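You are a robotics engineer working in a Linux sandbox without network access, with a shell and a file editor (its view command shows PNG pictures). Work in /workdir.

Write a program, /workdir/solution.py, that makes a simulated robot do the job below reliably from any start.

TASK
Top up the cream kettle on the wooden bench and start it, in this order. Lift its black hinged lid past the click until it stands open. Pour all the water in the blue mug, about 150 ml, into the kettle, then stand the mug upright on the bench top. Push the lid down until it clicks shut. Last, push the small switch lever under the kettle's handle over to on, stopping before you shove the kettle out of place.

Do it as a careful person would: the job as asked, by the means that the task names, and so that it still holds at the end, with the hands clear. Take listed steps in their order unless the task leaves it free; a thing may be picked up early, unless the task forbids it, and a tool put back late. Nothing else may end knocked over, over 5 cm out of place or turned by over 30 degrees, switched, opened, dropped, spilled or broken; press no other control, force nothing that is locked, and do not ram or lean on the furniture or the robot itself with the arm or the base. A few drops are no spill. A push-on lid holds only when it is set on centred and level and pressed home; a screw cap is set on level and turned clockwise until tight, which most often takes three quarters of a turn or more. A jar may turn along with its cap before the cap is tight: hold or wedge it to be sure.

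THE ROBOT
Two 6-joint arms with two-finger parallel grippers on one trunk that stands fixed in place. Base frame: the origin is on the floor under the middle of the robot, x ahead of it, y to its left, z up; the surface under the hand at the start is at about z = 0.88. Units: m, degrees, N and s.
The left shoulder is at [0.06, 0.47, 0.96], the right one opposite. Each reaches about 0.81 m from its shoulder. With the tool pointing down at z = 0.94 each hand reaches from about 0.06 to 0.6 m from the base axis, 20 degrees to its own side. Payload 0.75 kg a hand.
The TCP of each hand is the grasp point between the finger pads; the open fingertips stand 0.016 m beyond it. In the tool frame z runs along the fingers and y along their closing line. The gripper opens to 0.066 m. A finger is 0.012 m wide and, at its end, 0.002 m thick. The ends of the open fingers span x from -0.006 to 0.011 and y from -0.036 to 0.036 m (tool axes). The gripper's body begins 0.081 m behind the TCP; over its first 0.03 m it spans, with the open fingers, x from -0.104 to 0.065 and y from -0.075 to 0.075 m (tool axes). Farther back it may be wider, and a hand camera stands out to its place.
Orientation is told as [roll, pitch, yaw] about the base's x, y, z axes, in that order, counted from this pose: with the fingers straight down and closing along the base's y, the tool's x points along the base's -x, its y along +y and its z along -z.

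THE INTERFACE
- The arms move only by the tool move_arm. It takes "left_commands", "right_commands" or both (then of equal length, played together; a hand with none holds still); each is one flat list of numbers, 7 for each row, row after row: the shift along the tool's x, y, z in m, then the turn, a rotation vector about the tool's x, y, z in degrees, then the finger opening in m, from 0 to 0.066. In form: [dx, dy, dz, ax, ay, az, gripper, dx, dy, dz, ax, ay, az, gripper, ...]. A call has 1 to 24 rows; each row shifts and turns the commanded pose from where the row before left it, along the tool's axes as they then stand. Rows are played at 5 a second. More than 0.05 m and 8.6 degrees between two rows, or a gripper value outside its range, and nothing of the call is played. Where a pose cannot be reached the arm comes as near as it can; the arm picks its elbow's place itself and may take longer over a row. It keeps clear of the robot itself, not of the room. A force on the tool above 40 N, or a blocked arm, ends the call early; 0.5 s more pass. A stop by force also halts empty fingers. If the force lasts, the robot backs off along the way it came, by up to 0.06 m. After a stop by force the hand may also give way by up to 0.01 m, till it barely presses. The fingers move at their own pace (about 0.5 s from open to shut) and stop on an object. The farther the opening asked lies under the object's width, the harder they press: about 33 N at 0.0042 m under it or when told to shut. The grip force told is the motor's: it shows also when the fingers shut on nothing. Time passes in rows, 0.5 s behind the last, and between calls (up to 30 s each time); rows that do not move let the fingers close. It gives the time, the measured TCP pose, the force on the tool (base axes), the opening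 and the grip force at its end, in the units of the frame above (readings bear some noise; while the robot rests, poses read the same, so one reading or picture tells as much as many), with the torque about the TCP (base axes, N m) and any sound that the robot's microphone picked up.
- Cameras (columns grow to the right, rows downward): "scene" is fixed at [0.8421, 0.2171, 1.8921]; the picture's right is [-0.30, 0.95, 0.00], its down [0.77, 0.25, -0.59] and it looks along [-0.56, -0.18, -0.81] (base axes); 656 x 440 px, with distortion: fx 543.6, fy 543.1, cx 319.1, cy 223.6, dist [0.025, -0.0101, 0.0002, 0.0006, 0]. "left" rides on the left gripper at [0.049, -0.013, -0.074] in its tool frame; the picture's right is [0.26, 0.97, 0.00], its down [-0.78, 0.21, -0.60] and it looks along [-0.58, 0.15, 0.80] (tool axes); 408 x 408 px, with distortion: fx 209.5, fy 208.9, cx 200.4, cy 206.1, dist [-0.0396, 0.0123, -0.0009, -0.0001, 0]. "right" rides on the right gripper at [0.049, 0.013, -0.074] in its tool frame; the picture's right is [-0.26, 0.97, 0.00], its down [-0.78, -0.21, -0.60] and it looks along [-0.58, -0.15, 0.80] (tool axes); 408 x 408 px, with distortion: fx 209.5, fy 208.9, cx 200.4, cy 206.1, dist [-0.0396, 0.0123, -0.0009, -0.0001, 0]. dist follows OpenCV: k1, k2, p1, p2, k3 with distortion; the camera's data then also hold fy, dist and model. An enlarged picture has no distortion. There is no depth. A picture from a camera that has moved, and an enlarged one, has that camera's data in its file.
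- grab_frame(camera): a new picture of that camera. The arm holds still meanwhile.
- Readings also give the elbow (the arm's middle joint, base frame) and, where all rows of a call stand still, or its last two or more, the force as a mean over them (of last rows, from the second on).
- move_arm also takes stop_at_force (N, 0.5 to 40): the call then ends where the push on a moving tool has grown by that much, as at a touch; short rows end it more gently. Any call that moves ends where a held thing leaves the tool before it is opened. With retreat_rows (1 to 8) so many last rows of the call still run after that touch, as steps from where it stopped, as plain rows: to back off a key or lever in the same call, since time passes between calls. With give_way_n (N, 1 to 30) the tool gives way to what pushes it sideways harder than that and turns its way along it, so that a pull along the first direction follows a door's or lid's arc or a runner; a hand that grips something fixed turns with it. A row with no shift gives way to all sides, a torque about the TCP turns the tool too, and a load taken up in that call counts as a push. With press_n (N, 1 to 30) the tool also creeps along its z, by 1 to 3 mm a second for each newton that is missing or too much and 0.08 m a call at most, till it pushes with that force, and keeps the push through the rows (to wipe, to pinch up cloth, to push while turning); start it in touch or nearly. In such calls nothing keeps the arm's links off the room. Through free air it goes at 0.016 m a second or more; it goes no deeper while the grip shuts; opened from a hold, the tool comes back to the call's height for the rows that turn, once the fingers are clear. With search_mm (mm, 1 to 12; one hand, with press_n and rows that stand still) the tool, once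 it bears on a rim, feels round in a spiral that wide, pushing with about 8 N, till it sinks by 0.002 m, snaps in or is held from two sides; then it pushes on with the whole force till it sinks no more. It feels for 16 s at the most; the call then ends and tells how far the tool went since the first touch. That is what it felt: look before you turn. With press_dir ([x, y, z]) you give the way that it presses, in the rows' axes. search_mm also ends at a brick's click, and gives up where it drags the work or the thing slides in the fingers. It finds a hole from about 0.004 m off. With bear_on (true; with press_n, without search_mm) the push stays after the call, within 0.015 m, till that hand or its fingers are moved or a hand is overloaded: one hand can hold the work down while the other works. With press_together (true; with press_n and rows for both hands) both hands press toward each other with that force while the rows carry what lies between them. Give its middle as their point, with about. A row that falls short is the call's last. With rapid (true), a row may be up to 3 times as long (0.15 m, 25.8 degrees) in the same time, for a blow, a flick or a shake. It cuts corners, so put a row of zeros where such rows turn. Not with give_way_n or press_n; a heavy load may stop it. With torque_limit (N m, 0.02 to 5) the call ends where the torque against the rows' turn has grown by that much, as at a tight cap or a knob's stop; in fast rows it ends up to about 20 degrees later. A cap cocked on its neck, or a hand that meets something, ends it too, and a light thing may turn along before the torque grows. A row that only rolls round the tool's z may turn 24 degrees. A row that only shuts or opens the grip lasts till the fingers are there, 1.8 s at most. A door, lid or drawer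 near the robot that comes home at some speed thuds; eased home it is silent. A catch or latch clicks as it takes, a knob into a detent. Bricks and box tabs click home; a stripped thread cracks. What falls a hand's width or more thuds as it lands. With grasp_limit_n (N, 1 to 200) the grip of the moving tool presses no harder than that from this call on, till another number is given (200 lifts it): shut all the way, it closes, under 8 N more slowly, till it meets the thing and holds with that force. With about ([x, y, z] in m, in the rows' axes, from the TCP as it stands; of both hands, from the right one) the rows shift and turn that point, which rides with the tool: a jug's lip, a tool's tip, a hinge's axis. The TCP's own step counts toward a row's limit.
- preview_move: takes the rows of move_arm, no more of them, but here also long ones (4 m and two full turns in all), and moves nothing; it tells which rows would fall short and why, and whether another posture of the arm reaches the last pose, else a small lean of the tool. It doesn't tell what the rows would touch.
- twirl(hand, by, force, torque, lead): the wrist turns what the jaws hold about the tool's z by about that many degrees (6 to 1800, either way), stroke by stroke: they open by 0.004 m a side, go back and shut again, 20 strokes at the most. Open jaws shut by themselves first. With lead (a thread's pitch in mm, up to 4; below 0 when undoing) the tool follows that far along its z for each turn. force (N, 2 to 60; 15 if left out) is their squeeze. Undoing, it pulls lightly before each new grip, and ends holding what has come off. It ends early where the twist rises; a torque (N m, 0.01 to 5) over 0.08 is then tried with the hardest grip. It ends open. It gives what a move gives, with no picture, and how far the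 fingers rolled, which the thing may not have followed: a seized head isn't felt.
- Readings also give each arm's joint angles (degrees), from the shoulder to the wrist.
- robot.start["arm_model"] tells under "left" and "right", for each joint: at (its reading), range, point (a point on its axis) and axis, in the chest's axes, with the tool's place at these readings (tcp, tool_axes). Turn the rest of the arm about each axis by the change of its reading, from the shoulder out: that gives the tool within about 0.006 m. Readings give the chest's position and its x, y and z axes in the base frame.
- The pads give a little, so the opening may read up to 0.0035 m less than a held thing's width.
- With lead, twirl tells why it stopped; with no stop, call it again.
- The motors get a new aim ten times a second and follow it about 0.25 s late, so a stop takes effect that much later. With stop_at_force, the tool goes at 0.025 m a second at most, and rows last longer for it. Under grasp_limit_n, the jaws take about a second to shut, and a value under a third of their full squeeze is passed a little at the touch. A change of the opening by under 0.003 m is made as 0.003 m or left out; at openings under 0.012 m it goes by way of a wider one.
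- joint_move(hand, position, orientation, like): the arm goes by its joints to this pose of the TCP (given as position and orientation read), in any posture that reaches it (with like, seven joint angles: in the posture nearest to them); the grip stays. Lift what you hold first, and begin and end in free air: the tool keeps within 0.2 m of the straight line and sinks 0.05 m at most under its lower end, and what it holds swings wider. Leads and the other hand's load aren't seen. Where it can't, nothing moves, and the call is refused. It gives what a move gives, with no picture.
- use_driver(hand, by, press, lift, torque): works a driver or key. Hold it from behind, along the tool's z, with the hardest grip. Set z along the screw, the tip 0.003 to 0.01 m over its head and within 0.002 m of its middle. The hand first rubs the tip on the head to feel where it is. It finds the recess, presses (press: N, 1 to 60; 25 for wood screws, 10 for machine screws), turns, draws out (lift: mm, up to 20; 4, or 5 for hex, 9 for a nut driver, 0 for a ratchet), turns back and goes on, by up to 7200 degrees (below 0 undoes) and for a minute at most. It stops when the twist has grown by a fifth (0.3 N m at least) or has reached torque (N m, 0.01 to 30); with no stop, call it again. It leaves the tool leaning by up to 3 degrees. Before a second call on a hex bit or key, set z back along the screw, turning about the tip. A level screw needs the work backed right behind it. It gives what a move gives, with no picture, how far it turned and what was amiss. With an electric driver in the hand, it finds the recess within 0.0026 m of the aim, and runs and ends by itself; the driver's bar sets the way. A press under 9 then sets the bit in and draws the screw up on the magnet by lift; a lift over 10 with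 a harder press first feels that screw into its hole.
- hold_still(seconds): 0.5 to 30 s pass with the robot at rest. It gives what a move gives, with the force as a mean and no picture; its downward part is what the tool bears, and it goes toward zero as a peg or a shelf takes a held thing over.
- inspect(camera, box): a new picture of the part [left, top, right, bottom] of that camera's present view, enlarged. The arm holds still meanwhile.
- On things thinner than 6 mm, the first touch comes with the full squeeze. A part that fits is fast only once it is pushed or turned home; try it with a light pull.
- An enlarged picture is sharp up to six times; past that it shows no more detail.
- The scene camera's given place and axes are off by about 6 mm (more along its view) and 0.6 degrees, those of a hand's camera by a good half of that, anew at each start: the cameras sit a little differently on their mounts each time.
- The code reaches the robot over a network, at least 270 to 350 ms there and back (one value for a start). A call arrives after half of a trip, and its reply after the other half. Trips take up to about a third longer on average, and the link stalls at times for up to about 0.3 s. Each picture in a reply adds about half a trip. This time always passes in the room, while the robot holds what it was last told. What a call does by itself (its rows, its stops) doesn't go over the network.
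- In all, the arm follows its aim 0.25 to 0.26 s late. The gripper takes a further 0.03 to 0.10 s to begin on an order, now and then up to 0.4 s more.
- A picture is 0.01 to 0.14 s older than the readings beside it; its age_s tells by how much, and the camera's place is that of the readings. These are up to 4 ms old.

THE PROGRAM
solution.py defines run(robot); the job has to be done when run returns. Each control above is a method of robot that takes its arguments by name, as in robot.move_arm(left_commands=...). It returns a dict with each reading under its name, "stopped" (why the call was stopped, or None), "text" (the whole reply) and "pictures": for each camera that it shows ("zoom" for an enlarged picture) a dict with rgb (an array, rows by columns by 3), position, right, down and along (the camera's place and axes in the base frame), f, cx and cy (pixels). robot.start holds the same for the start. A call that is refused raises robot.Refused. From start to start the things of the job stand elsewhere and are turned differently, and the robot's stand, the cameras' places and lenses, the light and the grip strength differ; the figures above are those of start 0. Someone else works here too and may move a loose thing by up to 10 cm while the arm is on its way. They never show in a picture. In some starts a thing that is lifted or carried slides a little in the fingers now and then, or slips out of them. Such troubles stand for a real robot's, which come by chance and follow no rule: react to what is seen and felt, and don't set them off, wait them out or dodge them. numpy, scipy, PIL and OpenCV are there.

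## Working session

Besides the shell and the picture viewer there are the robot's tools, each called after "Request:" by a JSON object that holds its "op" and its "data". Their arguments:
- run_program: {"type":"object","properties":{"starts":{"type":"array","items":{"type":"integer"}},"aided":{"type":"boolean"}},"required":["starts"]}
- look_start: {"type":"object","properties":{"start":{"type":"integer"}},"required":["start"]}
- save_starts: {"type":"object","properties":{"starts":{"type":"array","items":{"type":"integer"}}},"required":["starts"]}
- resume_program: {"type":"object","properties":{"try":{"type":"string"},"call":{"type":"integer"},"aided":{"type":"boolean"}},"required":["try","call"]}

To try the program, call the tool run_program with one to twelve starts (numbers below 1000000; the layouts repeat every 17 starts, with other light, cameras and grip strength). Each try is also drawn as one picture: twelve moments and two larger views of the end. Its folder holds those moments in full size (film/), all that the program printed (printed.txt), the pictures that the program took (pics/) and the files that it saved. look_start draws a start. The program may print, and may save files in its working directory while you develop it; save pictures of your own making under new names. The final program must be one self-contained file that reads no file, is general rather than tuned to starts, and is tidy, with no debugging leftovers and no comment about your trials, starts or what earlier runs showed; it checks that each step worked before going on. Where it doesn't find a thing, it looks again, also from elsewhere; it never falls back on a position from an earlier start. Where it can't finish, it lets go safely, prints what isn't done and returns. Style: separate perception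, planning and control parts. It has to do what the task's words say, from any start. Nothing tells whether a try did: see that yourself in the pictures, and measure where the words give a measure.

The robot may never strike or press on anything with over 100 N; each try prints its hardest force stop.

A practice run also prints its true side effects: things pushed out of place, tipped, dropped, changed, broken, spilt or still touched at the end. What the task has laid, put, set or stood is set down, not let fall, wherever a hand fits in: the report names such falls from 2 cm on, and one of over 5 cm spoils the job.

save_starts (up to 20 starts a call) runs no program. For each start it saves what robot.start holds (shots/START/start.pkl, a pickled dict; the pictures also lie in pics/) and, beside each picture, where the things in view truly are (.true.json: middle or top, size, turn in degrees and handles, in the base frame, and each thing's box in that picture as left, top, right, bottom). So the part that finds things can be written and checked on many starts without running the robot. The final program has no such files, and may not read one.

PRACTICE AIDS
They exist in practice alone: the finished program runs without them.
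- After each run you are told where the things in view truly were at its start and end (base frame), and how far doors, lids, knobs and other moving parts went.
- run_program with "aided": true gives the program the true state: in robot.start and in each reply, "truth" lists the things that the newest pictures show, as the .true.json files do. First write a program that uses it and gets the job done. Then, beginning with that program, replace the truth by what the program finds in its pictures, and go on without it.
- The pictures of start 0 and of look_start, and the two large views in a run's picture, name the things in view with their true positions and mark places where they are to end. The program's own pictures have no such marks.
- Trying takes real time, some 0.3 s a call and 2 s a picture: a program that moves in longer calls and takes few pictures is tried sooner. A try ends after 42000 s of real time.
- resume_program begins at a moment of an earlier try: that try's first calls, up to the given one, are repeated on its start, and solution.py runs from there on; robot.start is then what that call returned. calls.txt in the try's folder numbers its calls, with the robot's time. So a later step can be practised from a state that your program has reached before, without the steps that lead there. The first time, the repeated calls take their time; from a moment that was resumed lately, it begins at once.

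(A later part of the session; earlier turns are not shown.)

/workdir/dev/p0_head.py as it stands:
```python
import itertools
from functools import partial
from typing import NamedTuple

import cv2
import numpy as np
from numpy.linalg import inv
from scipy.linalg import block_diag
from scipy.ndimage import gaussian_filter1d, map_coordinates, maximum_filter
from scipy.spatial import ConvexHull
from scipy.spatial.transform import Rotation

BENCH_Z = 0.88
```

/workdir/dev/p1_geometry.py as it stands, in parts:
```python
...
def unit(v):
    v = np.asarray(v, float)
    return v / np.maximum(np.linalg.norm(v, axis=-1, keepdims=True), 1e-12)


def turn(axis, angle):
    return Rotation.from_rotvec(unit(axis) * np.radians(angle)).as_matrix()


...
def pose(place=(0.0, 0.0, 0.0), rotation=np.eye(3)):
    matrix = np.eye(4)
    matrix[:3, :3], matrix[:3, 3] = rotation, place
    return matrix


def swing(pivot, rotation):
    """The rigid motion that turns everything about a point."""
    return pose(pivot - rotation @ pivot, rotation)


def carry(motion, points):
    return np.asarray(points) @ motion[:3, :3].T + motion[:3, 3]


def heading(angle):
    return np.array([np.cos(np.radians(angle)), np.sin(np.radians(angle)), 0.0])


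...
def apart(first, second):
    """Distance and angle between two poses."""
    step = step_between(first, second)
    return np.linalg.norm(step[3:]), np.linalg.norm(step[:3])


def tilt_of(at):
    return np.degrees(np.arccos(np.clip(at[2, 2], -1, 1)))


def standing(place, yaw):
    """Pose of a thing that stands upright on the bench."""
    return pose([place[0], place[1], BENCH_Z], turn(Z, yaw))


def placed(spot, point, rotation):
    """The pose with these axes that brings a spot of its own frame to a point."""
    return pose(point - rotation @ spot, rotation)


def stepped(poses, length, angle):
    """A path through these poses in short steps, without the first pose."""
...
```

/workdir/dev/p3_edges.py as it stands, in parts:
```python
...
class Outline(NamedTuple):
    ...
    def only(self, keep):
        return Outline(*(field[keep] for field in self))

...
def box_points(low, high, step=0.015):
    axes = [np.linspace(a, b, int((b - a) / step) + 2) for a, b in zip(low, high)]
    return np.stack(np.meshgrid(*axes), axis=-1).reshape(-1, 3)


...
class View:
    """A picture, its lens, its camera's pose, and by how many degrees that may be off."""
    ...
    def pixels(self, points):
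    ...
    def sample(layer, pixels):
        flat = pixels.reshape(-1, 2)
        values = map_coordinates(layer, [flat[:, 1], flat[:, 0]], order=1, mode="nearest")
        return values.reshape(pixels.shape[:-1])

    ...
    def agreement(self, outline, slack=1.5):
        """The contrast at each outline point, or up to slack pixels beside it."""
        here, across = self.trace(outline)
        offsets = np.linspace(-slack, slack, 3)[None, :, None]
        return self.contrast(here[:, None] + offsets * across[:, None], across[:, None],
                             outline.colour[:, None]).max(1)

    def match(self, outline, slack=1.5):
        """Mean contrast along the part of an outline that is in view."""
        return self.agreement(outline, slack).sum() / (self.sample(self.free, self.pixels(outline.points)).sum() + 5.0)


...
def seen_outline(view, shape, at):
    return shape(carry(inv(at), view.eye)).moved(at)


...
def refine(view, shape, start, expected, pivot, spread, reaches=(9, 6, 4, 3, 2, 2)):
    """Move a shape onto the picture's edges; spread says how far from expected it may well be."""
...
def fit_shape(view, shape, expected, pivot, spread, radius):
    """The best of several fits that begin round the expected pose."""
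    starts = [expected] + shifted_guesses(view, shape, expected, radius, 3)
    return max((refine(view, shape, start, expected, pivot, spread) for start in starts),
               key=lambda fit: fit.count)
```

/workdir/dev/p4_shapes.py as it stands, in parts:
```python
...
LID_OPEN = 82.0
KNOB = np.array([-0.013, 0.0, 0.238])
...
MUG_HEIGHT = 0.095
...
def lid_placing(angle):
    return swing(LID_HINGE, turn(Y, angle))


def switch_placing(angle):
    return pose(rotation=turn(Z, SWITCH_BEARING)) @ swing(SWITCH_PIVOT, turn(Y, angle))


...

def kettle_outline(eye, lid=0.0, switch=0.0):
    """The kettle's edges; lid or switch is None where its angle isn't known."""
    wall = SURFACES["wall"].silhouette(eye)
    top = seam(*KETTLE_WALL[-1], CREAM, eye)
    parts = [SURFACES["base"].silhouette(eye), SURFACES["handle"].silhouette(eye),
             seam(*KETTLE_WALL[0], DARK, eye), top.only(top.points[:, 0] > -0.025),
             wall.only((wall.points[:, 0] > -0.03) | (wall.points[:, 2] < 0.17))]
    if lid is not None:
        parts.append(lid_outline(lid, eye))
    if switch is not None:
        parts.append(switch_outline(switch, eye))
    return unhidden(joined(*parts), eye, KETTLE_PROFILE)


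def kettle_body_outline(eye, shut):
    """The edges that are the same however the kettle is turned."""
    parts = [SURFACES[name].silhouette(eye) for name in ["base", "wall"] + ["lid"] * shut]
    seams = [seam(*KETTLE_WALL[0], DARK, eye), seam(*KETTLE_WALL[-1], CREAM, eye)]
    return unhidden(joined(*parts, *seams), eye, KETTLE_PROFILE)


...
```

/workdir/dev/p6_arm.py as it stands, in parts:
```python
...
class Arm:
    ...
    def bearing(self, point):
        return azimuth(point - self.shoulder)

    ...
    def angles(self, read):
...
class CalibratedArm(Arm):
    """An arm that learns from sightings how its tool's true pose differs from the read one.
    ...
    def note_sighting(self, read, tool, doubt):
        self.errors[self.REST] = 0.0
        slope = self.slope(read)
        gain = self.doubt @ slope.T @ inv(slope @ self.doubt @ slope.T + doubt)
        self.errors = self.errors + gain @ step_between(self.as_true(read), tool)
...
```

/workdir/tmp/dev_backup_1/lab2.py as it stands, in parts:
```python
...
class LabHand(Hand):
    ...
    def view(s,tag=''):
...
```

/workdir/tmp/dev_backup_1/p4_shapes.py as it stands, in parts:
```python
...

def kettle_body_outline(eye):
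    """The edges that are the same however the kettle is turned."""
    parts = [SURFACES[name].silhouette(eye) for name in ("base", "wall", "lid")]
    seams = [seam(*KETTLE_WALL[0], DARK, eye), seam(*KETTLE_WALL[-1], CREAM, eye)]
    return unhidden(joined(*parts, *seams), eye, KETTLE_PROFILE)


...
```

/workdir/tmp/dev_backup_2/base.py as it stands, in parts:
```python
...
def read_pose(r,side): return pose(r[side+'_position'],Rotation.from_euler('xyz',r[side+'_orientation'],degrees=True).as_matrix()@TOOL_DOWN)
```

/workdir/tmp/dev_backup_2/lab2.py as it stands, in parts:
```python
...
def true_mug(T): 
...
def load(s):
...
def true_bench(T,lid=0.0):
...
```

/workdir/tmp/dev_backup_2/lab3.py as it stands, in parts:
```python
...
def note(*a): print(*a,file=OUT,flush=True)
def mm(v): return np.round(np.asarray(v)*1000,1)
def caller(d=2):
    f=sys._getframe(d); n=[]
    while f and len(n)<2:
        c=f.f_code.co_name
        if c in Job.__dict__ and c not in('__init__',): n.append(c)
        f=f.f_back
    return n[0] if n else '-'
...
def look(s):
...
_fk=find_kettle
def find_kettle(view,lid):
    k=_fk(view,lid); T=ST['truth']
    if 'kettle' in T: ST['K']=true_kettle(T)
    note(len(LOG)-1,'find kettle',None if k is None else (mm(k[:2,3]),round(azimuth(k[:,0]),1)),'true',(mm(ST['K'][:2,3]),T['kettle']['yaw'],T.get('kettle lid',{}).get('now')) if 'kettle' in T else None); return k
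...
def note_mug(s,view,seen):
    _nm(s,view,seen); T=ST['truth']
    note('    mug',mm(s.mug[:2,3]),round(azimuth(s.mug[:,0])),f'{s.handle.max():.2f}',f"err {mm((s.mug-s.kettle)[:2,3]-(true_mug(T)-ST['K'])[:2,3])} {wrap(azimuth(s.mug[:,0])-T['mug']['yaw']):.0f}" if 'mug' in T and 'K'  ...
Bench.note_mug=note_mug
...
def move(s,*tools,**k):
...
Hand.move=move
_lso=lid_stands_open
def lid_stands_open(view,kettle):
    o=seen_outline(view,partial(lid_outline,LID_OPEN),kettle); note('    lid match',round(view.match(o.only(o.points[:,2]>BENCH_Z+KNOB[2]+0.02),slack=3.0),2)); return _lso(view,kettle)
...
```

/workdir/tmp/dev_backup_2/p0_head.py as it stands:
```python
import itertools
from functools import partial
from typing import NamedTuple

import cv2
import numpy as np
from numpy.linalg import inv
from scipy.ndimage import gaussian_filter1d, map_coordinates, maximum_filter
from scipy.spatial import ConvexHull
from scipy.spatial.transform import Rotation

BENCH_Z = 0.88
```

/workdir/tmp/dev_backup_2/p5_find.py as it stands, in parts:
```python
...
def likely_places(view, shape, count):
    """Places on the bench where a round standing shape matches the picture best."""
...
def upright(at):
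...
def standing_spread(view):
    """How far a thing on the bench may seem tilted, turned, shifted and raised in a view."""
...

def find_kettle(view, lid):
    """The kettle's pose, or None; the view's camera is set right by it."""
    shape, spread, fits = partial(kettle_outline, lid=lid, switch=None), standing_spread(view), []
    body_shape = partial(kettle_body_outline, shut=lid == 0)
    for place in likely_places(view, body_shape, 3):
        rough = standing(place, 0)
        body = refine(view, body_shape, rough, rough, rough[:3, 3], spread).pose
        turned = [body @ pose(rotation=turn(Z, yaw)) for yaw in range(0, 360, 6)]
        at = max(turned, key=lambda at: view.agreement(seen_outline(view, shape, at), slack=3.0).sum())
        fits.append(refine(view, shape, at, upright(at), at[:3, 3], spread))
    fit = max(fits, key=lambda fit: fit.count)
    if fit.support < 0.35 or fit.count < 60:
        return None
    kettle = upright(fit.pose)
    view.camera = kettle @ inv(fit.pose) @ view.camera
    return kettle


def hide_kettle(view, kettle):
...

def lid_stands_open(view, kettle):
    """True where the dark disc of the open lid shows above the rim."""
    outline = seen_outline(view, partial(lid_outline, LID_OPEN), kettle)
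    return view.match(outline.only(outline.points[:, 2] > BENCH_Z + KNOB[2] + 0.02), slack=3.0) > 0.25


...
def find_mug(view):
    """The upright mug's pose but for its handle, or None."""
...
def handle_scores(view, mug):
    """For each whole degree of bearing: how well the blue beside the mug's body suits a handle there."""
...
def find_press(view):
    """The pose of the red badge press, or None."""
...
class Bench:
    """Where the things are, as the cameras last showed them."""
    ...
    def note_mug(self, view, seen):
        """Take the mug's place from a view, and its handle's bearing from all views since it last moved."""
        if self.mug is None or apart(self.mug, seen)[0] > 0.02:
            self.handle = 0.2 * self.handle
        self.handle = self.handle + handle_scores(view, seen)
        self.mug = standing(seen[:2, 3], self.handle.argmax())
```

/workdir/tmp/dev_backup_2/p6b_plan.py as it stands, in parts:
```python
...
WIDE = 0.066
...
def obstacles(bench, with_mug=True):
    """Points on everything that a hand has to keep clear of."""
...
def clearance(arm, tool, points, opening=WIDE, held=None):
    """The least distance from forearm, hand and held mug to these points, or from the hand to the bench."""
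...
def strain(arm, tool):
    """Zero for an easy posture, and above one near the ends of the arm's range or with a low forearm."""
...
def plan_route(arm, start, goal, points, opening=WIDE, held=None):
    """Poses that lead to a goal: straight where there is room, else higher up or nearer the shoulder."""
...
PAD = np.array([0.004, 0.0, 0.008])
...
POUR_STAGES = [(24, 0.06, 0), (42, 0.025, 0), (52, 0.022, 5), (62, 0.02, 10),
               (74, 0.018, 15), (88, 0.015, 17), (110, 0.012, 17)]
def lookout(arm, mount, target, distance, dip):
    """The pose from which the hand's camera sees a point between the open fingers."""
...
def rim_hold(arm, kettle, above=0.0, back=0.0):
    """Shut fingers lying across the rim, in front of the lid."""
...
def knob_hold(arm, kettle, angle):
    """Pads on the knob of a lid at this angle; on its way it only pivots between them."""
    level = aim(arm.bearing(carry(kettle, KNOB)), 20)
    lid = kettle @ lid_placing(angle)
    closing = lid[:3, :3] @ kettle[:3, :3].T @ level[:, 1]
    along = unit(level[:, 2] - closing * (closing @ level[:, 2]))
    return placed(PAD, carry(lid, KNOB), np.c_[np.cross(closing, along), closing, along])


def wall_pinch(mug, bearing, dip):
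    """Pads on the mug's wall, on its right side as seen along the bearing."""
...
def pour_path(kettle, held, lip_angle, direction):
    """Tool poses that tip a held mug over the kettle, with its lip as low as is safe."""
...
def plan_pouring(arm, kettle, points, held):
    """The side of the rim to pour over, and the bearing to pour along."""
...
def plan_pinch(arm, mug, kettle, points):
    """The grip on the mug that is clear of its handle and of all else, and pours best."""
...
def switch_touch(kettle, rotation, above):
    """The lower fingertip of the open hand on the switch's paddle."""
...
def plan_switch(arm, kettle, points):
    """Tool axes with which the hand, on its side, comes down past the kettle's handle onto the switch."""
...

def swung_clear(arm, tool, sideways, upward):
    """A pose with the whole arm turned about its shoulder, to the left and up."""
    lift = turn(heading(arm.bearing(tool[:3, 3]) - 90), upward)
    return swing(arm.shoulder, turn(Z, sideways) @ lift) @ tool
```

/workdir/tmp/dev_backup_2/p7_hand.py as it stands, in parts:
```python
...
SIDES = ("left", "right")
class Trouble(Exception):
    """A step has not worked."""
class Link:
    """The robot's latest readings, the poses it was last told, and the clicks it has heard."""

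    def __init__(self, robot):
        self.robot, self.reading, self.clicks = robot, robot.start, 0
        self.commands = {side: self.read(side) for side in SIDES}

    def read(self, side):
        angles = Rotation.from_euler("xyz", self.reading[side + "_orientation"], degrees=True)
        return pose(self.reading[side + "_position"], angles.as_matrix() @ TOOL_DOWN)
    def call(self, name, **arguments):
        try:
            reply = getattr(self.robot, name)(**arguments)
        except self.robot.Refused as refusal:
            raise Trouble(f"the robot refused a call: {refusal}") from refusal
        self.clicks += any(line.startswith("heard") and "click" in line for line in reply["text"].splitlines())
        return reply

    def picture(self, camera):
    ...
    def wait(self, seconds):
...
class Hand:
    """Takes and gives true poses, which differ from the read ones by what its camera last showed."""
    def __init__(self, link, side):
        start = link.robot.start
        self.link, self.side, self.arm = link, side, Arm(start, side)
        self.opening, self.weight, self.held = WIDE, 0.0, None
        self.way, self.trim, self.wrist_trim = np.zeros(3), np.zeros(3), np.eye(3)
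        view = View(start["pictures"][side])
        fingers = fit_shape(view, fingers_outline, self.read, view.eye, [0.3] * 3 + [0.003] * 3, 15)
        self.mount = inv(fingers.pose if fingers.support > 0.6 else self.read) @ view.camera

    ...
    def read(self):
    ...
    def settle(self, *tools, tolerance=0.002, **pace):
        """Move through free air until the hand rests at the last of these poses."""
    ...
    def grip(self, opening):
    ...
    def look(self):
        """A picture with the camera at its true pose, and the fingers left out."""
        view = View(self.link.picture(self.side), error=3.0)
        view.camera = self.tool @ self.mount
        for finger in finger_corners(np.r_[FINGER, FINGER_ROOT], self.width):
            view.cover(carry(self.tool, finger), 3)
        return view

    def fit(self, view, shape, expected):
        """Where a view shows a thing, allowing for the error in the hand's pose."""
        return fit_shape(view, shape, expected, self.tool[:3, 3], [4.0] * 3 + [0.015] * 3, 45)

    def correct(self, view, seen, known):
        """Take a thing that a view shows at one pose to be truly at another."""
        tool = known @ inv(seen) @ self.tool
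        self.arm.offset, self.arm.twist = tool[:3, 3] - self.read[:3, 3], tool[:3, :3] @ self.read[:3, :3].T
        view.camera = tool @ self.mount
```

```bash
cd /workdir
python3 - <<'E'
def sub(f,a,b):
    s=open(f).read(); assert s.count(a)==1,(f,a,s.count(a)); open(f,'w').write(s.replace(a,b))
f='dev/p4_shapes.py'
sub(f,'''def kettle_outline(eye, lid=0.0, switch=0.0):''','''def kettle_outline(eye, lid=None, switch=None):''')
sub(f,'''def kettle_body_outline(eye, shut):''','''def kettle_body_outline(eye):''')
sub(f,'''for name in ["base", "wall"] + ["lid"] * shut]''','''for name in ("base", "wall")]''')
f='dev/p5_find.py'
sub(f,'''def find_kettle(view, lid):
    """The kettle's pose, or None; the view's camera is set right by it."""
    shape, spread, fits = partial(kettle_outline, lid=lid, switch=None), standing_spread(view), []
    body_shape = partial(kettle_body_outline, shut=lid == 0)
    for place in likely_places(view, body_shape, 3):
        rough = standing(place, 0)
        body = refine(view, body_shape, rough, rough, rough[:3, 3], spread).pose
        turned = [body @ pose(rotation=turn(Z, yaw)) for yaw in range(0, 360, 6)]
        at = max(turned, key=lambda at: view.agreement(seen_outline(view, shape, at), slack=3.0).sum())
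        fits.append(refine(view, shape, at, upright(at), at[:3, 3], spread))
''','''def find_kettle(view):
    """The kettle's pose, or None; the view's camera is set right by it."""
    spread, fits = standing_spread(view), []
    for place in likely_places(view, kettle_body_outline, 3):
        rough = standing(place, 0)
        body = refine(view, kettle_body_outline, rough, rough, rough[:3, 3], spread).pose
        turned = [body @ pose(rotation=turn(Z, yaw)) for yaw in range(0, 360, 6)]
        at = max(turned, key=lambda at: view.agreement(seen_outline(view, kettle_outline, at), slack=3.0).sum())
        fits.append(refine(view, kettle_outline, at, upright(at), at[:3, 3], spread))
''')
sub(f,'''def lid_stands_open(view, kettle):
    """True where the dark disc of the open lid shows above the rim."""
    outline = seen_outline(view, partial(lid_outline, LID_OPEN), kettle)
    return view.match(outline.only(outline.points[:, 2] > BENCH_Z + KNOB[2] + 0.02), slack=3.0) > 0.25
''','''def lid_angle(view, kettle):
    """Open where the lid's dark disc shows above the rim, else zero."""
    outline = seen_outline(view, partial(lid_outline, LID_OPEN), kettle)
    raised = outline.only(outline.points[:, 2] > BENCH_Z + KNOB[2] + 0.02)
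    return LID_OPEN if view.match(raised, slack=3.0) > 0.25 else 0.0
''')
sub(f,'''        self.mug = standing(seen[:2, 3], self.handle.argmax())''','''        self.mug = placed(MUG_HEIGHT * Z, carry(seen, MUG_HEIGHT * Z), turn(Z, self.handle.argmax()))''')
f='dev/p6b_plan.py'
sub(f,'''def swung_clear(arm, tool, sideways, upward):
    """A pose with the whole arm turned about its shoulder, to the left and up."""
    lift = turn(heading(arm.bearing(tool[:3, 3]) - 90), upward)
    return swing(arm.shoulder, turn(Z, sideways) @ lift) @ tool''','''def switch_approach(arm, kettle, rotation):
    """Poses that lead round the handle to the switch: drawn back, and swung left and up about the shoulder."""
    over = switch_touch(kettle, rotation, 0.012)
    hinge = heading(arm.bearing(over[:3, 3]) - 90)
    return [swing(arm.shoulder, turn(Z, left) @ turn(hinge, up)) @ over @ pose(-back * Z)
            for back, left, up in ((0.16, 0.0, 6.0), (0.04, 3.0, 4.5), (0.0, 1.5, 2.0))]''')
f='dev/p7_hand.py'
sub(f,'Arm(start, side)','CalibratedArm(start, side)')
sub(f,'''        return fit_shape(view, shape, expected, self.tool[:3, 3], [4.0] * 3 + [0.015] * 3, 45)

    def correct(self, view, seen, known):
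        """Take a thing that a view shows at one pose to be truly at another."""
        tool = known @ inv(seen) @ self.tool
        self.arm.offset, self.arm.twist = tool[:3, 3] - self.read[:3, 3], tool[:3, :3] @ self.read[:3, :3].T
        view.camera = tool @ self.mount
''','''        return fit_shape(view, shape, expected, self.tool[:3, 3], 2 * self.arm.spread(self.read), 45)
''')
sub(f,'''        self.robot, self.reading, self.clicks = robot, robot.start, 0
''','''        self.robot, self.reading, self.clicks = robot, robot.start, 0
''')
E
cat > dev/t4.py <<'E'
from lab2 import *
for s in range(17):
    st,T=load(s); b=true_bench(T); K=b.kettle; L=CalibratedArm(st,'left'); pts=obstacles(b); rot=plan_switch(L,K,pts); o=f'{s}'
    S=switch_approach(L,K,rot)+[switch_touch(K,rot,0.01),switch_touch(K,rot,-0.011)]
    for a,c in zip(S,S[1:]):
        P=stepped([a,c],0.005,2); o+=f' | c{min(clearance(L,t,pts) for t in P)*1000:.0f} s{max(strain(L,t) for t in P):.2f}'
    v=View(st['pictures']['left']); m=inv(read_pose(st,'left'))@v.camera
    sb=lookout(L,m,carry(K,0.18*Z),0.36,55); r=plan_route(L,sb,S[0],pts); P=stepped([sb,*r],0.01,4)
    print(o,'| route',len(r),f'c{min(clearance(L,t,pts) for t in P)*1000:.0f} s{max(strain(L,t) for t in P):.2f}',L.angles(S[0]).round(),L.angles(S[-1]).round())
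E
cd dev; python3 t4.py
```

```text
0 | c32 s0.51 | c13 s0.89 | c9 s0.89 | c9 s0.88 | route 1 c63 s0.42 [-30.  25.  74. -60.  38. -32.] [-40.  62.  39. -50.  32. -45.]
1 | c50 s0.14 | c29 s0.47 | c19 s0.47 | c16 s0.46 | route 1 c74 s0.16 [-27.  22.  78. -66.  47. -31.] [-39.  55.  53. -63.  36. -37.]
2 | c44 s0.24 | c24 s0.56 | c15 s0.55 | c15 s0.54 | route 1 c68 s0.08 [-20.  25.  74. -65.  52. -30.] [-33.  56.  51. -62.  39. -36.]
3 | c46 s0.34 | c25 s0.66 | c16 s0.66 | c16 s0.64 | route 1 c70 s0.17 [-21.  26.  72. -65.  52. -31.] [-34.  58.  47. -61.  40. -38.]
4 | c48 s0.51 | c27 s0.83 | c17 s0.83 | c16 s0.81 | route 1 c71 s0.20 [-23.  28.  69. -64.  52. -33.] [-35.  61.  42. -58.  41. -42.]
5 | c50 s0.14 | c29 s0.48 | c19 s0.47 | c16 s0.46 | route 1 c75 s0.16 [-27.  22.  78. -65.  47. -31.] [-39.  55.  53. -63.  36. -37.]
6 | c48 s0.00 | c27 s0.30 | c18 s0.30 | c16 s0.28 | route 1 c73 s0.01 [-26.  20.  81. -67.  47. -30.] [-38.  52.  58. -66.  35. -33.]
7 | c48 s0.49 | c27 s0.81 | c17 s0.81 | c16 s0.79 | route 1 c71 s0.17 [-22.  28.  69. -64.  52. -33.] [-35.  60.  42. -58.  41. -41.]
8 | c63 s0.00 | c36 s0.08 | c22 s0.08 | c19 s0.06 | route 1 c76 s0.00 [-13.  27.  68. -61.  75.  -3.] [-30.  48.  63. -64.  56.  -1.]
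9 | c64 s0.00 | c35 s0.12 | c23 s0.12 | c19 s0.10 | route 1 c74 s0.00 [-12.  29.  68. -65.  75.   0.] [-28.  49.  62. -68.  56.   2.]
10 | c45 s0.10 | c25 s0.39 | c17 s0.39 | c16 s0.37 | route 1 c67 s0.00 [-16.  24.  75. -66.  56. -27.] [-30.  53.  55. -66.  42. -30.]
11 | c30 s0.70 | c11 s1.04 | c9 s1.04 | c9 s1.02 | route 1 c61 s0.42 [-21.  29.  67. -61.  47. -28.] [-32.  65.  33. -52.  40. -41.]
12 | c45 s0.62 | c24 s0.89 | c15 s0.89 | c16 s0.87 | route 1 c65 s0.09 [-13.  32.  63. -64.  60. -31.] [-26.  62.  39. -59.  48. -38.]
13 | c42 s0.00 | c24 s0.10 | c17 s0.09 | c16 s0.08 | route 1 c65 s0.00 [-11.  22.  78. -67.  60. -23.] [-26.  49.  63. -69.  44. -23.]
14 | c44 s0.60 | c23 s0.87 | c15 s0.87 | c15 s0.85 | route 1 c65 s0.05 [-12.  32.  63. -64.  60. -30.] [-26.  61.  40. -60.  48. -37.]
15 | c46 s0.62 | c25 s0.96 | c14 s0.96 | c15 s0.95 | route 1 c71 s0.38 [-26.  28.  68. -62.  47. -36.] [-37.  63.  37. -54.  39. -48.]
16 | c46 s0.19 | c26 s0.48 | c18 s0.48 | c16 s0.46 | route 1 c69 s0.00 [-17.  25.  73. -66.  56. -28.] [-31.  55.  53. -64.  42. -32.]
```

```bash
cd /workdir
cat > dev/p8_job.py <<'E'
# ---------------------------------------------------------------------------
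# Control: keeping watch over the bench.
# ---------------------------------------------------------------------------

SEARCH_SPOTS = [("right", (0.43, -0.27)), ("left", (0.45, -0.03)), ("right", (0.47, -0.1)),
                ("right", (0.38, -0.45)), ("left", (0.42, 0.12))]


class Watch:
    """Moves the hands through free air, and takes the pictures that keep the bench's state up to date."""

    def __init__(self, link):
        self.link, self.bench = link, Bench()
        self.hands = {side: Hand(link, side) for side in SIDES}
        self.scene_camera = self.surveyed = None

    def travel(self, hand, goal, tolerance=0.004):
        points = obstacles(self.bench, with_mug=hand.held is None)
        route = plan_route(hand.arm, hand.tool, goal, points, hand.opening, hand.held)
        pace = {} if hand.held is None else {"step": 0.012, "angle": 3.0}
        hand.settle(*route, tolerance=tolerance, **pace)

    def face(self, hand, target, distance, dip):
        hand.opening = WIDE
        self.travel(hand, lookout(hand.arm, hand.mount, target, distance, dip), tolerance=0.02)

    def stand_by(self):
        """Take the hands to where they are clear of the work and see the whole kettle."""
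        for hand in self.hands.values():
            if self.bench.kettle is not None and hand.held is None:
                self.face(hand, carry(self.bench.kettle, 0.18 * Z), 0.36, 55)

    def scene(self):
        view = View(self.link.picture("scene"))
        if self.scene_camera is not None:
            view.camera, view.error = self.scene_camera, 0.05
        return view

    def views(self):
        """Pictures of the bench from one viewpoint after another."""
        yield self.scene()
        for hand in self.hands.values():
            yield hand.look()
        for side, spot in SEARCH_SPOTS:
            self.face(self.hands[side], np.array([*spot, BENCH_Z + 0.08]), 0.42, 66)
            yield self.hands[side].look()

    def first_look(self):
        view = View(self.link.robot.start["pictures"]["scene"])
        self.bench.kettle = find_kettle(view)
        if self.bench.kettle is not None:
            self.scene_camera = view.camera
        self.spot_mug(view)
        self.bench.press = find_press(view)

    def survey(self):
        """With both hands clear: find the kettle, correct the hands by it, and see how its lid stands."""
        if self.surveyed is self.link.reading:
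            return
        self.stand_by()
        for view in self.views():
            kettle = find_kettle(view)
            if kettle is None:
                continue
            self.bench.kettle = kettle
            self.stand_by()
            with suppress(Trouble):
                self.sight_kettle(self.hands["right"], support=0.55, leeway=0.05)
                self.bench.lid = lid_angle(self.sight_kettle(self.hands["left"], support=0.55, leeway=0.05), kettle)
                self.surveyed = self.link.reading
                return
        raise Trouble("the kettle isn't to be seen")

    def sight_kettle(self, hand, support=0.4, leeway=0.025, **parts):
        """Correct a hand's pose by a picture of the kettle with these parts, and give that view."""
        kettle, view = self.bench.kettle, hand.look()
        fit = hand.fit(view, partial(kettle_outline, **parts), kettle)
        tool = kettle @ inv(fit.pose) @ hand.tool
        shift, turned = apart(tool, hand.tool)
        if fit.support < support or fit.count < 30 or shift > leeway or turned > 12:
            raise Trouble(f"the {hand.side} camera doesn't show the kettle where it was")
        hand.arm.note_sighting(hand.read, tool, fit.doubt)
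        view.camera = tool @ hand.mount
        return view

    def spot_mug(self, view):
        if self.bench.kettle is not None:
            hide_kettle(view, self.bench.kettle)
        mug = find_mug(view)
        if mug is not None:
            self.bench.note_mug(view, mug)
        return mug is not None

    def look_over_mug(self):
        hand = self.hands["right"]
        self.face(hand, carry(self.bench.mug, 0.06 * Z), 0.28, 78)
        return self.spot_mug(hand.look())

    def locate_mug(self):
        """See the mug standing upright from close above: where it was, or else wherever it is."""
        if self.bench.mug is not None and self.look_over_mug():
            return
        self.stand_by()
        if not any(self.spot_mug(view) and self.look_over_mug() for view in self.views()):
            raise Trouble("no upright mug is to be seen")

    def sight_mug(self, hand):
        """Take the mug's exact place from a hand that is about to grasp it."""
        view, before = hand.look(), self.bench.mug
        fit = hand.fit(view, mug_outline, before)
        if fit.support < 0.55 or fit.count < 35 or tilt_of(fit.pose) > 10:
            raise Trouble("the mug doesn't stand where it was")
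        self.bench.note_mug(view, fit.pose)
        shift, turned = apart(self.bench.mug, before)
        if shift > 0.025 or turned > 20:
            raise Trouble("the mug stands otherwise than it did")

    def sight_held(self, hand):
        """Whether the mug shows in the fingers, where it may have slid or swivelled."""
        view, tool = hand.look(), hand.tool
        for swivel in (0, -15, 15, -30, 30):
            expected = tool @ swing(PAD, turn(Y, swivel)) @ hand.held
            fit = fit_shape(view, mug_outline, expected, tool[:3, 3], [5.0] * 3 + [0.004] * 3, 24)
            if fit.support > 0.5:
                hand.held = inv(tool) @ fit.pose
                return True
        return False


# ---------------------------------------------------------------------------
# Control: the steps of the job.
# ---------------------------------------------------------------------------

MUG_WEIGHT, WATER_WEIGHT = 2.5, 1.5


class Job:
    def __init__(self, robot):
        self.link = Link(robot)
        self.watch = Watch(self.link)
        self.bench = self.watch.bench
        self.left, self.right = (self.watch.hands[side] for side in SIDES)

    def lid_is_open(self):
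        self.watch.survey()
        return self.bench.lid == LID_OPEN

    def open_lid(self):
        """The right hand holds the kettle down while the left one lifts the lid by its knob."""
        if self.lid_is_open():
            return
        with self.holding_kettle(), self.holding_knob():
            self.unlatch_lid()
            self.bench.lid = LID_OPEN
            self.swing_lid(range(20, 81, 10))
        if not self.lid_is_open():
            raise Trouble("the lid doesn't stand open")

    @contextmanager
    def holding_kettle(self):
        hand, kettle = self.right, self.bench.kettle
        for above, back in ((0.06, 0.08), (0.02, 0.025)):
            self.watch.travel(hand, rim_hold(hand.arm, kettle, above, back))
            self.watch.sight_kettle(hand, lid=0.0)
        try:
            hand.opening = 0.0
            hand.settle(rim_hold(hand.arm, kettle, 0.006))
            hand.move(rim_hold(hand.arm, kettle, -0.006), step=0.004)
            self.press_rim(8.0)
            yield
        finally:
            hand.move(rim_hold(hand.arm, kettle, 0.02), rim_hold(hand.arm, kettle, 0.04, 0.06), step=0.01)

    def press_rim(self, force):
        hold = rim_hold(self.right.arm, self.bench.kettle, -0.006)
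        self.right.move(hold, push=-force * Z)
        if apart(self.right.tool, hold)[0] > 0.009 + 0.0004 * force:
            raise Trouble("the fingers don't rest on the kettle's rim")

    @contextmanager
    def holding_knob(self):
        hand, kettle, lid = self.left, self.bench.kettle, self.bench.lid
        grasp = knob_hold(hand.arm, kettle, lid)
        self.watch.face(hand, carry(kettle @ lid_placing(lid), KNOB), 0.18, 42)
        self.watch.sight_kettle(hand, lid=lid)
        self.watch.travel(hand, pose(0.008 * Z) @ grasp @ pose(-0.025 * Z))
        self.watch.sight_kettle(hand, lid=lid)
        try:
            hand.opening = 0.04
            hand.settle(grasp)
            hand.grip(0.0)
            self.check_knob()
            yield
        finally:
            hand.move(hand.tool)
            hand.grip(0.045)
            hand.move(pose(0.01 * Z) @ hand.tool @ pose(-0.06 * Z), step=0.015)

    def check_knob(self):
        if not 0.015 < self.left.width < 0.028:
            raise Trouble("the lid's knob isn't in the fingers")

    def unlatch_lid(self):
        """Pull on the knob, harder by steps, until the catch lets go."""
        start, rim = self.left.tool, self.right.tool
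        up = self.bench.kettle[:3, :3] @ unit([0.25, 0.0, 1.0])
        for pull in np.arange(1.0, 26.0, 1.5):
            if pull > 7.0:
                self.press_rim(pull + 2.0)
            self.left.move(pose(0.003 * up) @ start, push=pull * up)
            self.check_knob()
            if self.right.tool[2, 3] > rim[2, 3] + 0.008:
                raise Trouble("the kettle rises with its lid")
            if apart(self.left.tool, start)[0] > 0.006 + 0.0006 * pull:
                return
        raise Trouble("the lid's catch doesn't let go")

    def swing_lid(self, angles):
        self.left.move(*(knob_hold(self.left.arm, self.bench.kettle, angle) for angle in angles), step=0.008, angle=3.0)
        self.check_knob()

    def top_up(self):
        """Pour the mug out into the kettle. The mug is in the hand afterwards."""
        self.release_mug()
        self.open_lid()
        self.watch.locate_mug()
        self.take_mug()
        self.pour()

    def take_mug(self):
        hand, bench = self.right, self.bench
        _, bearing, dip = plan_pinch(hand.arm, bench.mug, bench.kettle, obstacles(bench, with_mug=False))
        self.watch.travel(hand, pose(0.05 * Z) @ wall_pinch(bench.mug, bearing, dip))
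        self.watch.sight_mug(hand)
        grasp = wall_pinch(bench.mug, bearing, dip)
        hand.opening = 0.03
        hand.settle(pose(0.03 * Z) @ grasp)
        hand.held = inv(grasp) @ bench.mug
        hand.settle(grasp, step=0.01)
        hand.grip(0.0)
        if not 0.002 < hand.width < 0.009:
            raise Trouble("the mug's wall isn't between the fingers")
        hand.held, hand.weight = inv(hand.tool) @ bench.mug, MUG_WEIGHT + WATER_WEIGHT
        hand.settle(pose(0.05 * Z) @ grasp, tolerance=0.004, step=0.008)
        self.check_mug()

    def check_mug(self):
        if self.right.width < 0.002 or not self.watch.sight_held(self.right):
            raise Trouble("the mug isn't in the fingers")

    def pour(self):
        hand, bench = self.right, self.bench
        _, lip_angle, direction = plan_pouring(hand.arm, bench.kettle, obstacles(bench, with_mug=False), hand.held)
        passed = pour_path(bench.kettle, hand.held, lip_angle, direction)[:1]
        self.watch.travel(hand, passed[0])
        self.watch.sight_kettle(self.left, leeway=0.012, lid=LID_OPEN)
        try:
            for stage in range(1, len(POUR_STAGES)):
                self.check_mug()
                passed.append(pour_path(bench.kettle, hand.held, lip_angle, direction)[stage])
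                hand.weight = MUG_WEIGHT + WATER_WEIGHT * np.interp(POUR_STAGES[stage][0], [58, 85], [1, 0])
                hand.move(passed[-1], step=0.006, angle=2.0)
            self.link.wait(2.5)
            self.check_mug()
            if tilt_of(hand.tool @ hand.held) < 99:
                raise Trouble("the mug hasn't tipped far enough to be empty")
        finally:
            hand.move(*passed[-2::-1], passed[0], step=0.012, angle=5.0)

    def release_mug(self):
        """If the fingers are at the mug: set it down where it stood, and take them off it."""
        hand, bench = self.right, self.bench
        if hand.held is None:
            return
        if hand.weight and hand.width > 0.002:
            for height in (0.06, 0.02):
                self.watch.sight_held(hand)
                self.watch.travel(hand, pose(height * Z) @ bench.mug @ inv(hand.held), tolerance=0.003)
            rest = pose(-0.005 * Z) @ bench.mug @ inv(hand.held)
            hand.move(rest, step=0.004)
            hand.weight = 0.0
            hand.move(rest)
        hand.weight = 0.0
        hand.grip(0.03)
        hand.move(pose(0.05 * Z) @ hand.tool, step=0.01)
        hand.held = None

    def stand_mug(self):
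        self.release_mug()
        self.watch.locate_mug()

    def shut_lid(self):
        """Lower the lid by its knob, and push harder by steps until it clicks."""
        if self.lid_is_open():
            self.link.clicked = False
        if not self.link.clicked:
            with self.holding_knob():
                self.swing_lid([*np.arange(self.bench.lid - 12, 9, -10), 4])
                self.push_to_click(knob_hold(self.left.arm, self.bench.kettle, -1), (0, 2, 4, 6, 9, 12, 15, 19, 23))
        if self.lid_is_open() or not self.link.clicked:
            raise Trouble("the lid hasn't clicked shut")

    def push_to_click(self, tool, forces):
        for force in forces:
            if self.link.clicked or self.left.tool[2, 3] < tool[2, 3] - 0.01:
                return
            self.left.move(tool, push=-force * Z)

    def switch_on(self):
        """Push the lever down with one fingertip, harder by steps until it clicks, and look at its lamp."""
        self.watch.survey()
        hand, kettle = self.left, self.bench.kettle
        rotation = plan_switch(hand.arm, kettle, obstacles(self.bench))
        touch = partial(switch_touch, kettle, rotation)
        first, *stations = switch_approach(hand.arm, kettle, rotation)
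        self.watch.travel(hand, first)
        self.watch.sight_kettle(hand, lid=0.0)
        passed = [first]
        try:
            for station in stations:
                hand.settle(station, tolerance=0.003, step=0.015)
                passed.append(station)
                view = self.watch.sight_kettle(hand, switch=0.0)
            if not lamp_glows(view, kettle):
                self.link.clicked = False
                hand.settle(touch(0.01), step=0.006)
                hand.move(touch(0.0), step=0.003)
                self.push_to_click(touch(-0.004), np.arange(0.0, 13.0, 1.5))
                hand.move(touch(0.012), passed[-1], step=0.008)
                view = self.watch.sight_kettle(hand, switch=SWITCH_ON)
        finally:
            hand.move(*passed[::-1], step=0.012)
        if not lamp_glows(view, kettle):
            raise Trouble("the switch's lamp is dark")

    def withdraw(self):
        self.release_mug()
        self.watch.stand_by()


def attempt(step, tries=4):
    """Whether a step has worked within so many tries."""
    for _ in range(tries):
        try:
            step()
            return True
        except Trouble as trouble:
            print(f"{step.__name__}: {trouble}")
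    return False


def run(robot):
    job = Job(robot)
    job.watch.first_look()
    steps = [("open the lid", job.open_lid), ("pour the water", job.top_up), ("stand the mug", job.stand_mug),
             ("shut the lid", job.shut_lid), ("switch the kettle on", job.switch_on)]
    while steps and attempt(steps[0][1]):
        steps.pop(0)
    undone = [name for name, _ in steps] + ([] if attempt(job.withdraw) else ["take the hands clear"])
    print("Not done: " + ", ".join(undone) if undone else "Done.")
E
python3 - <<'E'
def sub(f,a,b):
    s=open(f).read(); assert s.count(a)==1,(f,a,s.count(a)); open(f,'w').write(s.replace(a,b))
sub('dev/p0_head.py','import itertools\n','import itertools\nfrom contextlib import contextmanager, suppress\n')
f='dev/p7_hand.py'
sub(f,'and the clicks it has heard."""','and whether it has heard a click."""')
sub(f,'self.robot, self.reading, self.clicks = robot, robot.start, 0','self.robot, self.reading, self.clicked = robot, robot.start, False')
sub(f,'self.clicks += any(','self.clicked |= any(')
sub(f,'view = View(self.link.picture(self.side), error=3.0)','view = View(self.link.picture(self.side), error=self.arm.spread(self.read)[:3].max())')
f='dev/p5_find.py'
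sub(f,'''        if self.mug is None or apart(self.mug, seen)[0] > 0.02:
            self.handle = 0.2 * self.handle
        self.handle = self.handle + handle_scores(view, seen)
''','''        moved = self.mug is None or apart(self.mug, seen)[0] > 0.025
        self.handle = (0.1 if moved else 0.7) * self.handle + handle_scores(view, seen)
''')
sub('dev/p6b_plan.py','lid = kettle @ lid_placing(angle)','lid = kettle @ lid_placing(min(angle, LID_OPEN - 2))')
f='dev/lab3.py'
sub(f,'''def find_kettle(view,lid):
    k=_fk(view,lid); T''','''def find_kettle(view):
    k=_fk(view); T''')
sub(f,'''_lso=lid_stands_open
def lid_stands_open(view,kettle):''','''_lg=lamp_glows
def lamp_glows(view,kettle):
    face=carry(kettle@switch_placing(SWITCH_ON),box_points((0.104,-0.006,0.042),(0.119,0.006,0.042),0.001)); l=view.sample(view.light,view.pixels(face))
    note('    lamp',np.round([l.max(),np.median(l)],2),'free',view.sample(view.free,view.pixels(face)).mean().round(2),'true',ST['truth'].get('kettle switch',{}).get('now')); return _lg(view,kettle)
_lso=lid_angle
def lid_angle(view,kettle):''')
sub(f,'''err {mm((s.mug-s.kettle)[:2,3]-(true_mug(T)-ST['K'])[:2,3])}''','''err {mm((s.mug-s.kettle)[:3,3]-(true_mug(T)-ST['K'])[:3,3])}''')
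sub(f,'''        if c in Job.__dict__ and c not in('__init__',): n.append(c)''','''        if (c in Job.__dict__ or c=='survey') and c not in('__init__','check_mug'): n.append(c)''')
E
cd dev; python3 -c "
from lab2 import *
print('ok')"
```

```text
ok
```

Request:
{"op": "run_program", "data": {"starts": [0,11], "aided": true}}

```text
start 0: the program ran to its end; ended at 212 s after 132 calls; force stops 0; side effects: none; picture: runs/016_start0/film.png
truly, at the start (base frame, m): kettle lid middle [0.449, -0.105, 1.095], turned to -0.0 degrees (shut 0.0, open 82.0); mug middle [0.369, -0.327, 0.927], turned -95.0 degrees; kettle middle [0.45, -0.077, 0.994], turned 90.0 degrees; merchandise bench top [0.615, -0.4, 0.88], turned -90.0 degrees; kettle switch middle [0.547, -0.053, 0.918], turned to -0.0 degrees (shut 0.0, open 14.0); heat press heat knob middle [0.4, 0.427, 0.932], turned to 0.0 degrees (shut 0.0, open 270.0); badge press ram middle [0.565, -0.35, 1.027], slid to -0.0 (shut 0.0, open 0.078); heat press lid middle [0.579, 0.65, 1.217], turned to 55.0 degrees (shut -1.0, open 55.0); badge press lever middle [0.621, -0.35, 1.255], turned to -0.0 degrees (shut 0.0, open 60.0); badge blank middle [0.35, -0.688, 0.882], turned -90.0 degrees; badge blank middle [0.44, -0.688, 0.882], turned -90.0 degrees
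truly, at the end (base frame, m): kettle lid middle [0.445, -0.103, 1.095], turned to -0.0 degrees (shut 0.0, open 82.0); mug middle [0.365, -0.324, 0.927], turned -105.0 degrees; kettle middle [0.447, -0.075, 0.994], turned 87.0 degrees; merchandise bench top [0.615, -0.4, 0.88], turned -90.0 degrees; kettle switch middle [0.544, -0.057, 0.909], turned to 14.0 degrees (shut 0.0, open 14.0); badge press ram middle [0.565, -0.35, 1.027], slid to -0.0 (shut 0.0, open 0.078); badge press lever middle [0.621, -0.35, 1.255], turned to -0.0 degrees (shut 0.0, open 60.0); kettle base middle [0.45, -0.108, 0.891], turned 90.0 degrees; heat press power switch middle [0.406, 0.377, 0.934], turned to -12.0 degrees (shut -12.0, open 12.0)
truly, parts that move: kettle lid turns from 0 (shut) to 82 (open) degrees: -0 at the start, -0 to 82 on the way, -0 at the end; kettle switch turns from 0 (shut) to 14 (open) degrees: -0 at the start, -0 to 14 on the way, 14 at the end; heat press heat knob turns from 0 (shut) to 270 (open) degrees: 0 at the start, 0 to 0 on the way, 0 at the end; badge press ram slides from 0 (shut) to 78 (open) mm: -0 at the start, -0 to -0 on the way, -0 at the end; heat press lid turns from -1 (shut) to 55 (open) degrees: 55 at the start, 55 to 55 on the way, 55 at the end; badge press lever turns from 0 (shut) to 60 (open) degrees: -0 at the start, -0 to -0 on the way, -0 at the end; heat press power switch turns from -12 (shut) to 12 (open) degrees: -12 at the start, -12 to -12 on the way, -12 at the end
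Done.

start 11: the program ran to its end; ended at 215 s after 124 calls; force stops 0; side effects: none; picture: runs/016_start11/film.png
truly, at the start (base frame, m): kettle lid middle [0.504, -0.047, 1.095], turned to -0.0 degrees (shut 0.0, open 82.0); mug middle [0.362, -0.275, 0.927], turned -89.0 degrees; kettle middle [0.505, -0.019, 0.994], turned 90.0 degrees; merchandise bench top [0.565, -0.5, 0.88], turned -90.0 degrees; kettle switch middle [0.602, 0.005, 0.918], turned to -0.0 degrees (shut 0.0, open 14.0); heat press lid middle [0.529, 0.55, 1.217], turned to 55.0 degrees (shut -1.0, open 55.0); badge press ram middle [0.515, -0.45, 1.027], slid to -0.0 (shut 0.0, open 0.078); heat press heat knob middle [0.35, 0.327, 0.932], turned to 0.0 degrees (shut 0.0, open 270.0); badge press lever middle [0.571, -0.45, 1.255], turned to -0.0 degrees (shut 0.0, open 60.0); heat press power switch middle [0.356, 0.277, 0.934], turned to -12.0 degrees (shut -12.0, open 12.0); badge blank middle [0.405, -0.63, 0.882], turned -90.0 degrees; badge blank middle [0.495, -0.63, 0.882], turned -90.0 degrees; badge blank middle [0.585, -0.63, 0.882], turned -90.0 degrees
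truly, at the end (base frame, m): kettle lid middle [0.503, -0.05, 1.095], turned to -0.0 degrees (shut 0.0, open 82.0); mug middle [0.361, -0.267, 0.927], turned -102.0 degrees; kettle middle [0.505, -0.022, 0.994], turned 87.0 degrees; merchandise bench top [0.565, -0.5, 0.88], turned -90.0 degrees; kettle switch middle [0.602, -0.004, 0.909], turned to 14.0 degrees (shut 0.0, open 14.0); heat press power switch middle [0.356, 0.277, 0.934], turned to -12.0 degrees (shut -12.0, open 12.0); heat press heat knob middle [0.35, 0.327, 0.932], turned to 0.0 degrees (shut 0.0, open 270.0); badge press lever middle [0.571, -0.45, 1.255], turned to -0.0 degrees (shut 0.0, open 60.0); badge press ram middle [0.515, -0.45, 1.027], slid to -0.0 (shut 0.0, open 0.078); kettle base middle [0.505, -0.05, 0.891], turned 90.0 degrees
truly, parts that move: kettle lid turns from 0 (shut) to 82 (open) degrees: -0 at the start, -0 to 82 on the way, -0 at the end; kettle switch turns from 0 (shut) to 14 (open) degrees: -0 at the start, -0 to 14 on the way, 14 at the end; heat press lid turns from -1 (shut) to 55 (open) degrees: 55 at the start, 55 to 55 on the way, 55 at the end; badge press ram slides from 0 (shut) to 78 (open) mm: -0 at the start, -0 to -0 on the way, -0 at the end; heat press heat knob turns from 0 (shut) to 270 (open) degrees: 0 at the start, 0 to 0 on the way, 0 at the end; badge press lever turns from 0 (shut) to 60 (open) degrees: -0 at the start, -0 to -0 on the way, -0 at the end; heat press power switch turns from -12 (shut) to 12 (open) degrees: -12 at the start, -12 to -12 on the way, -12 at the end
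Done.
```

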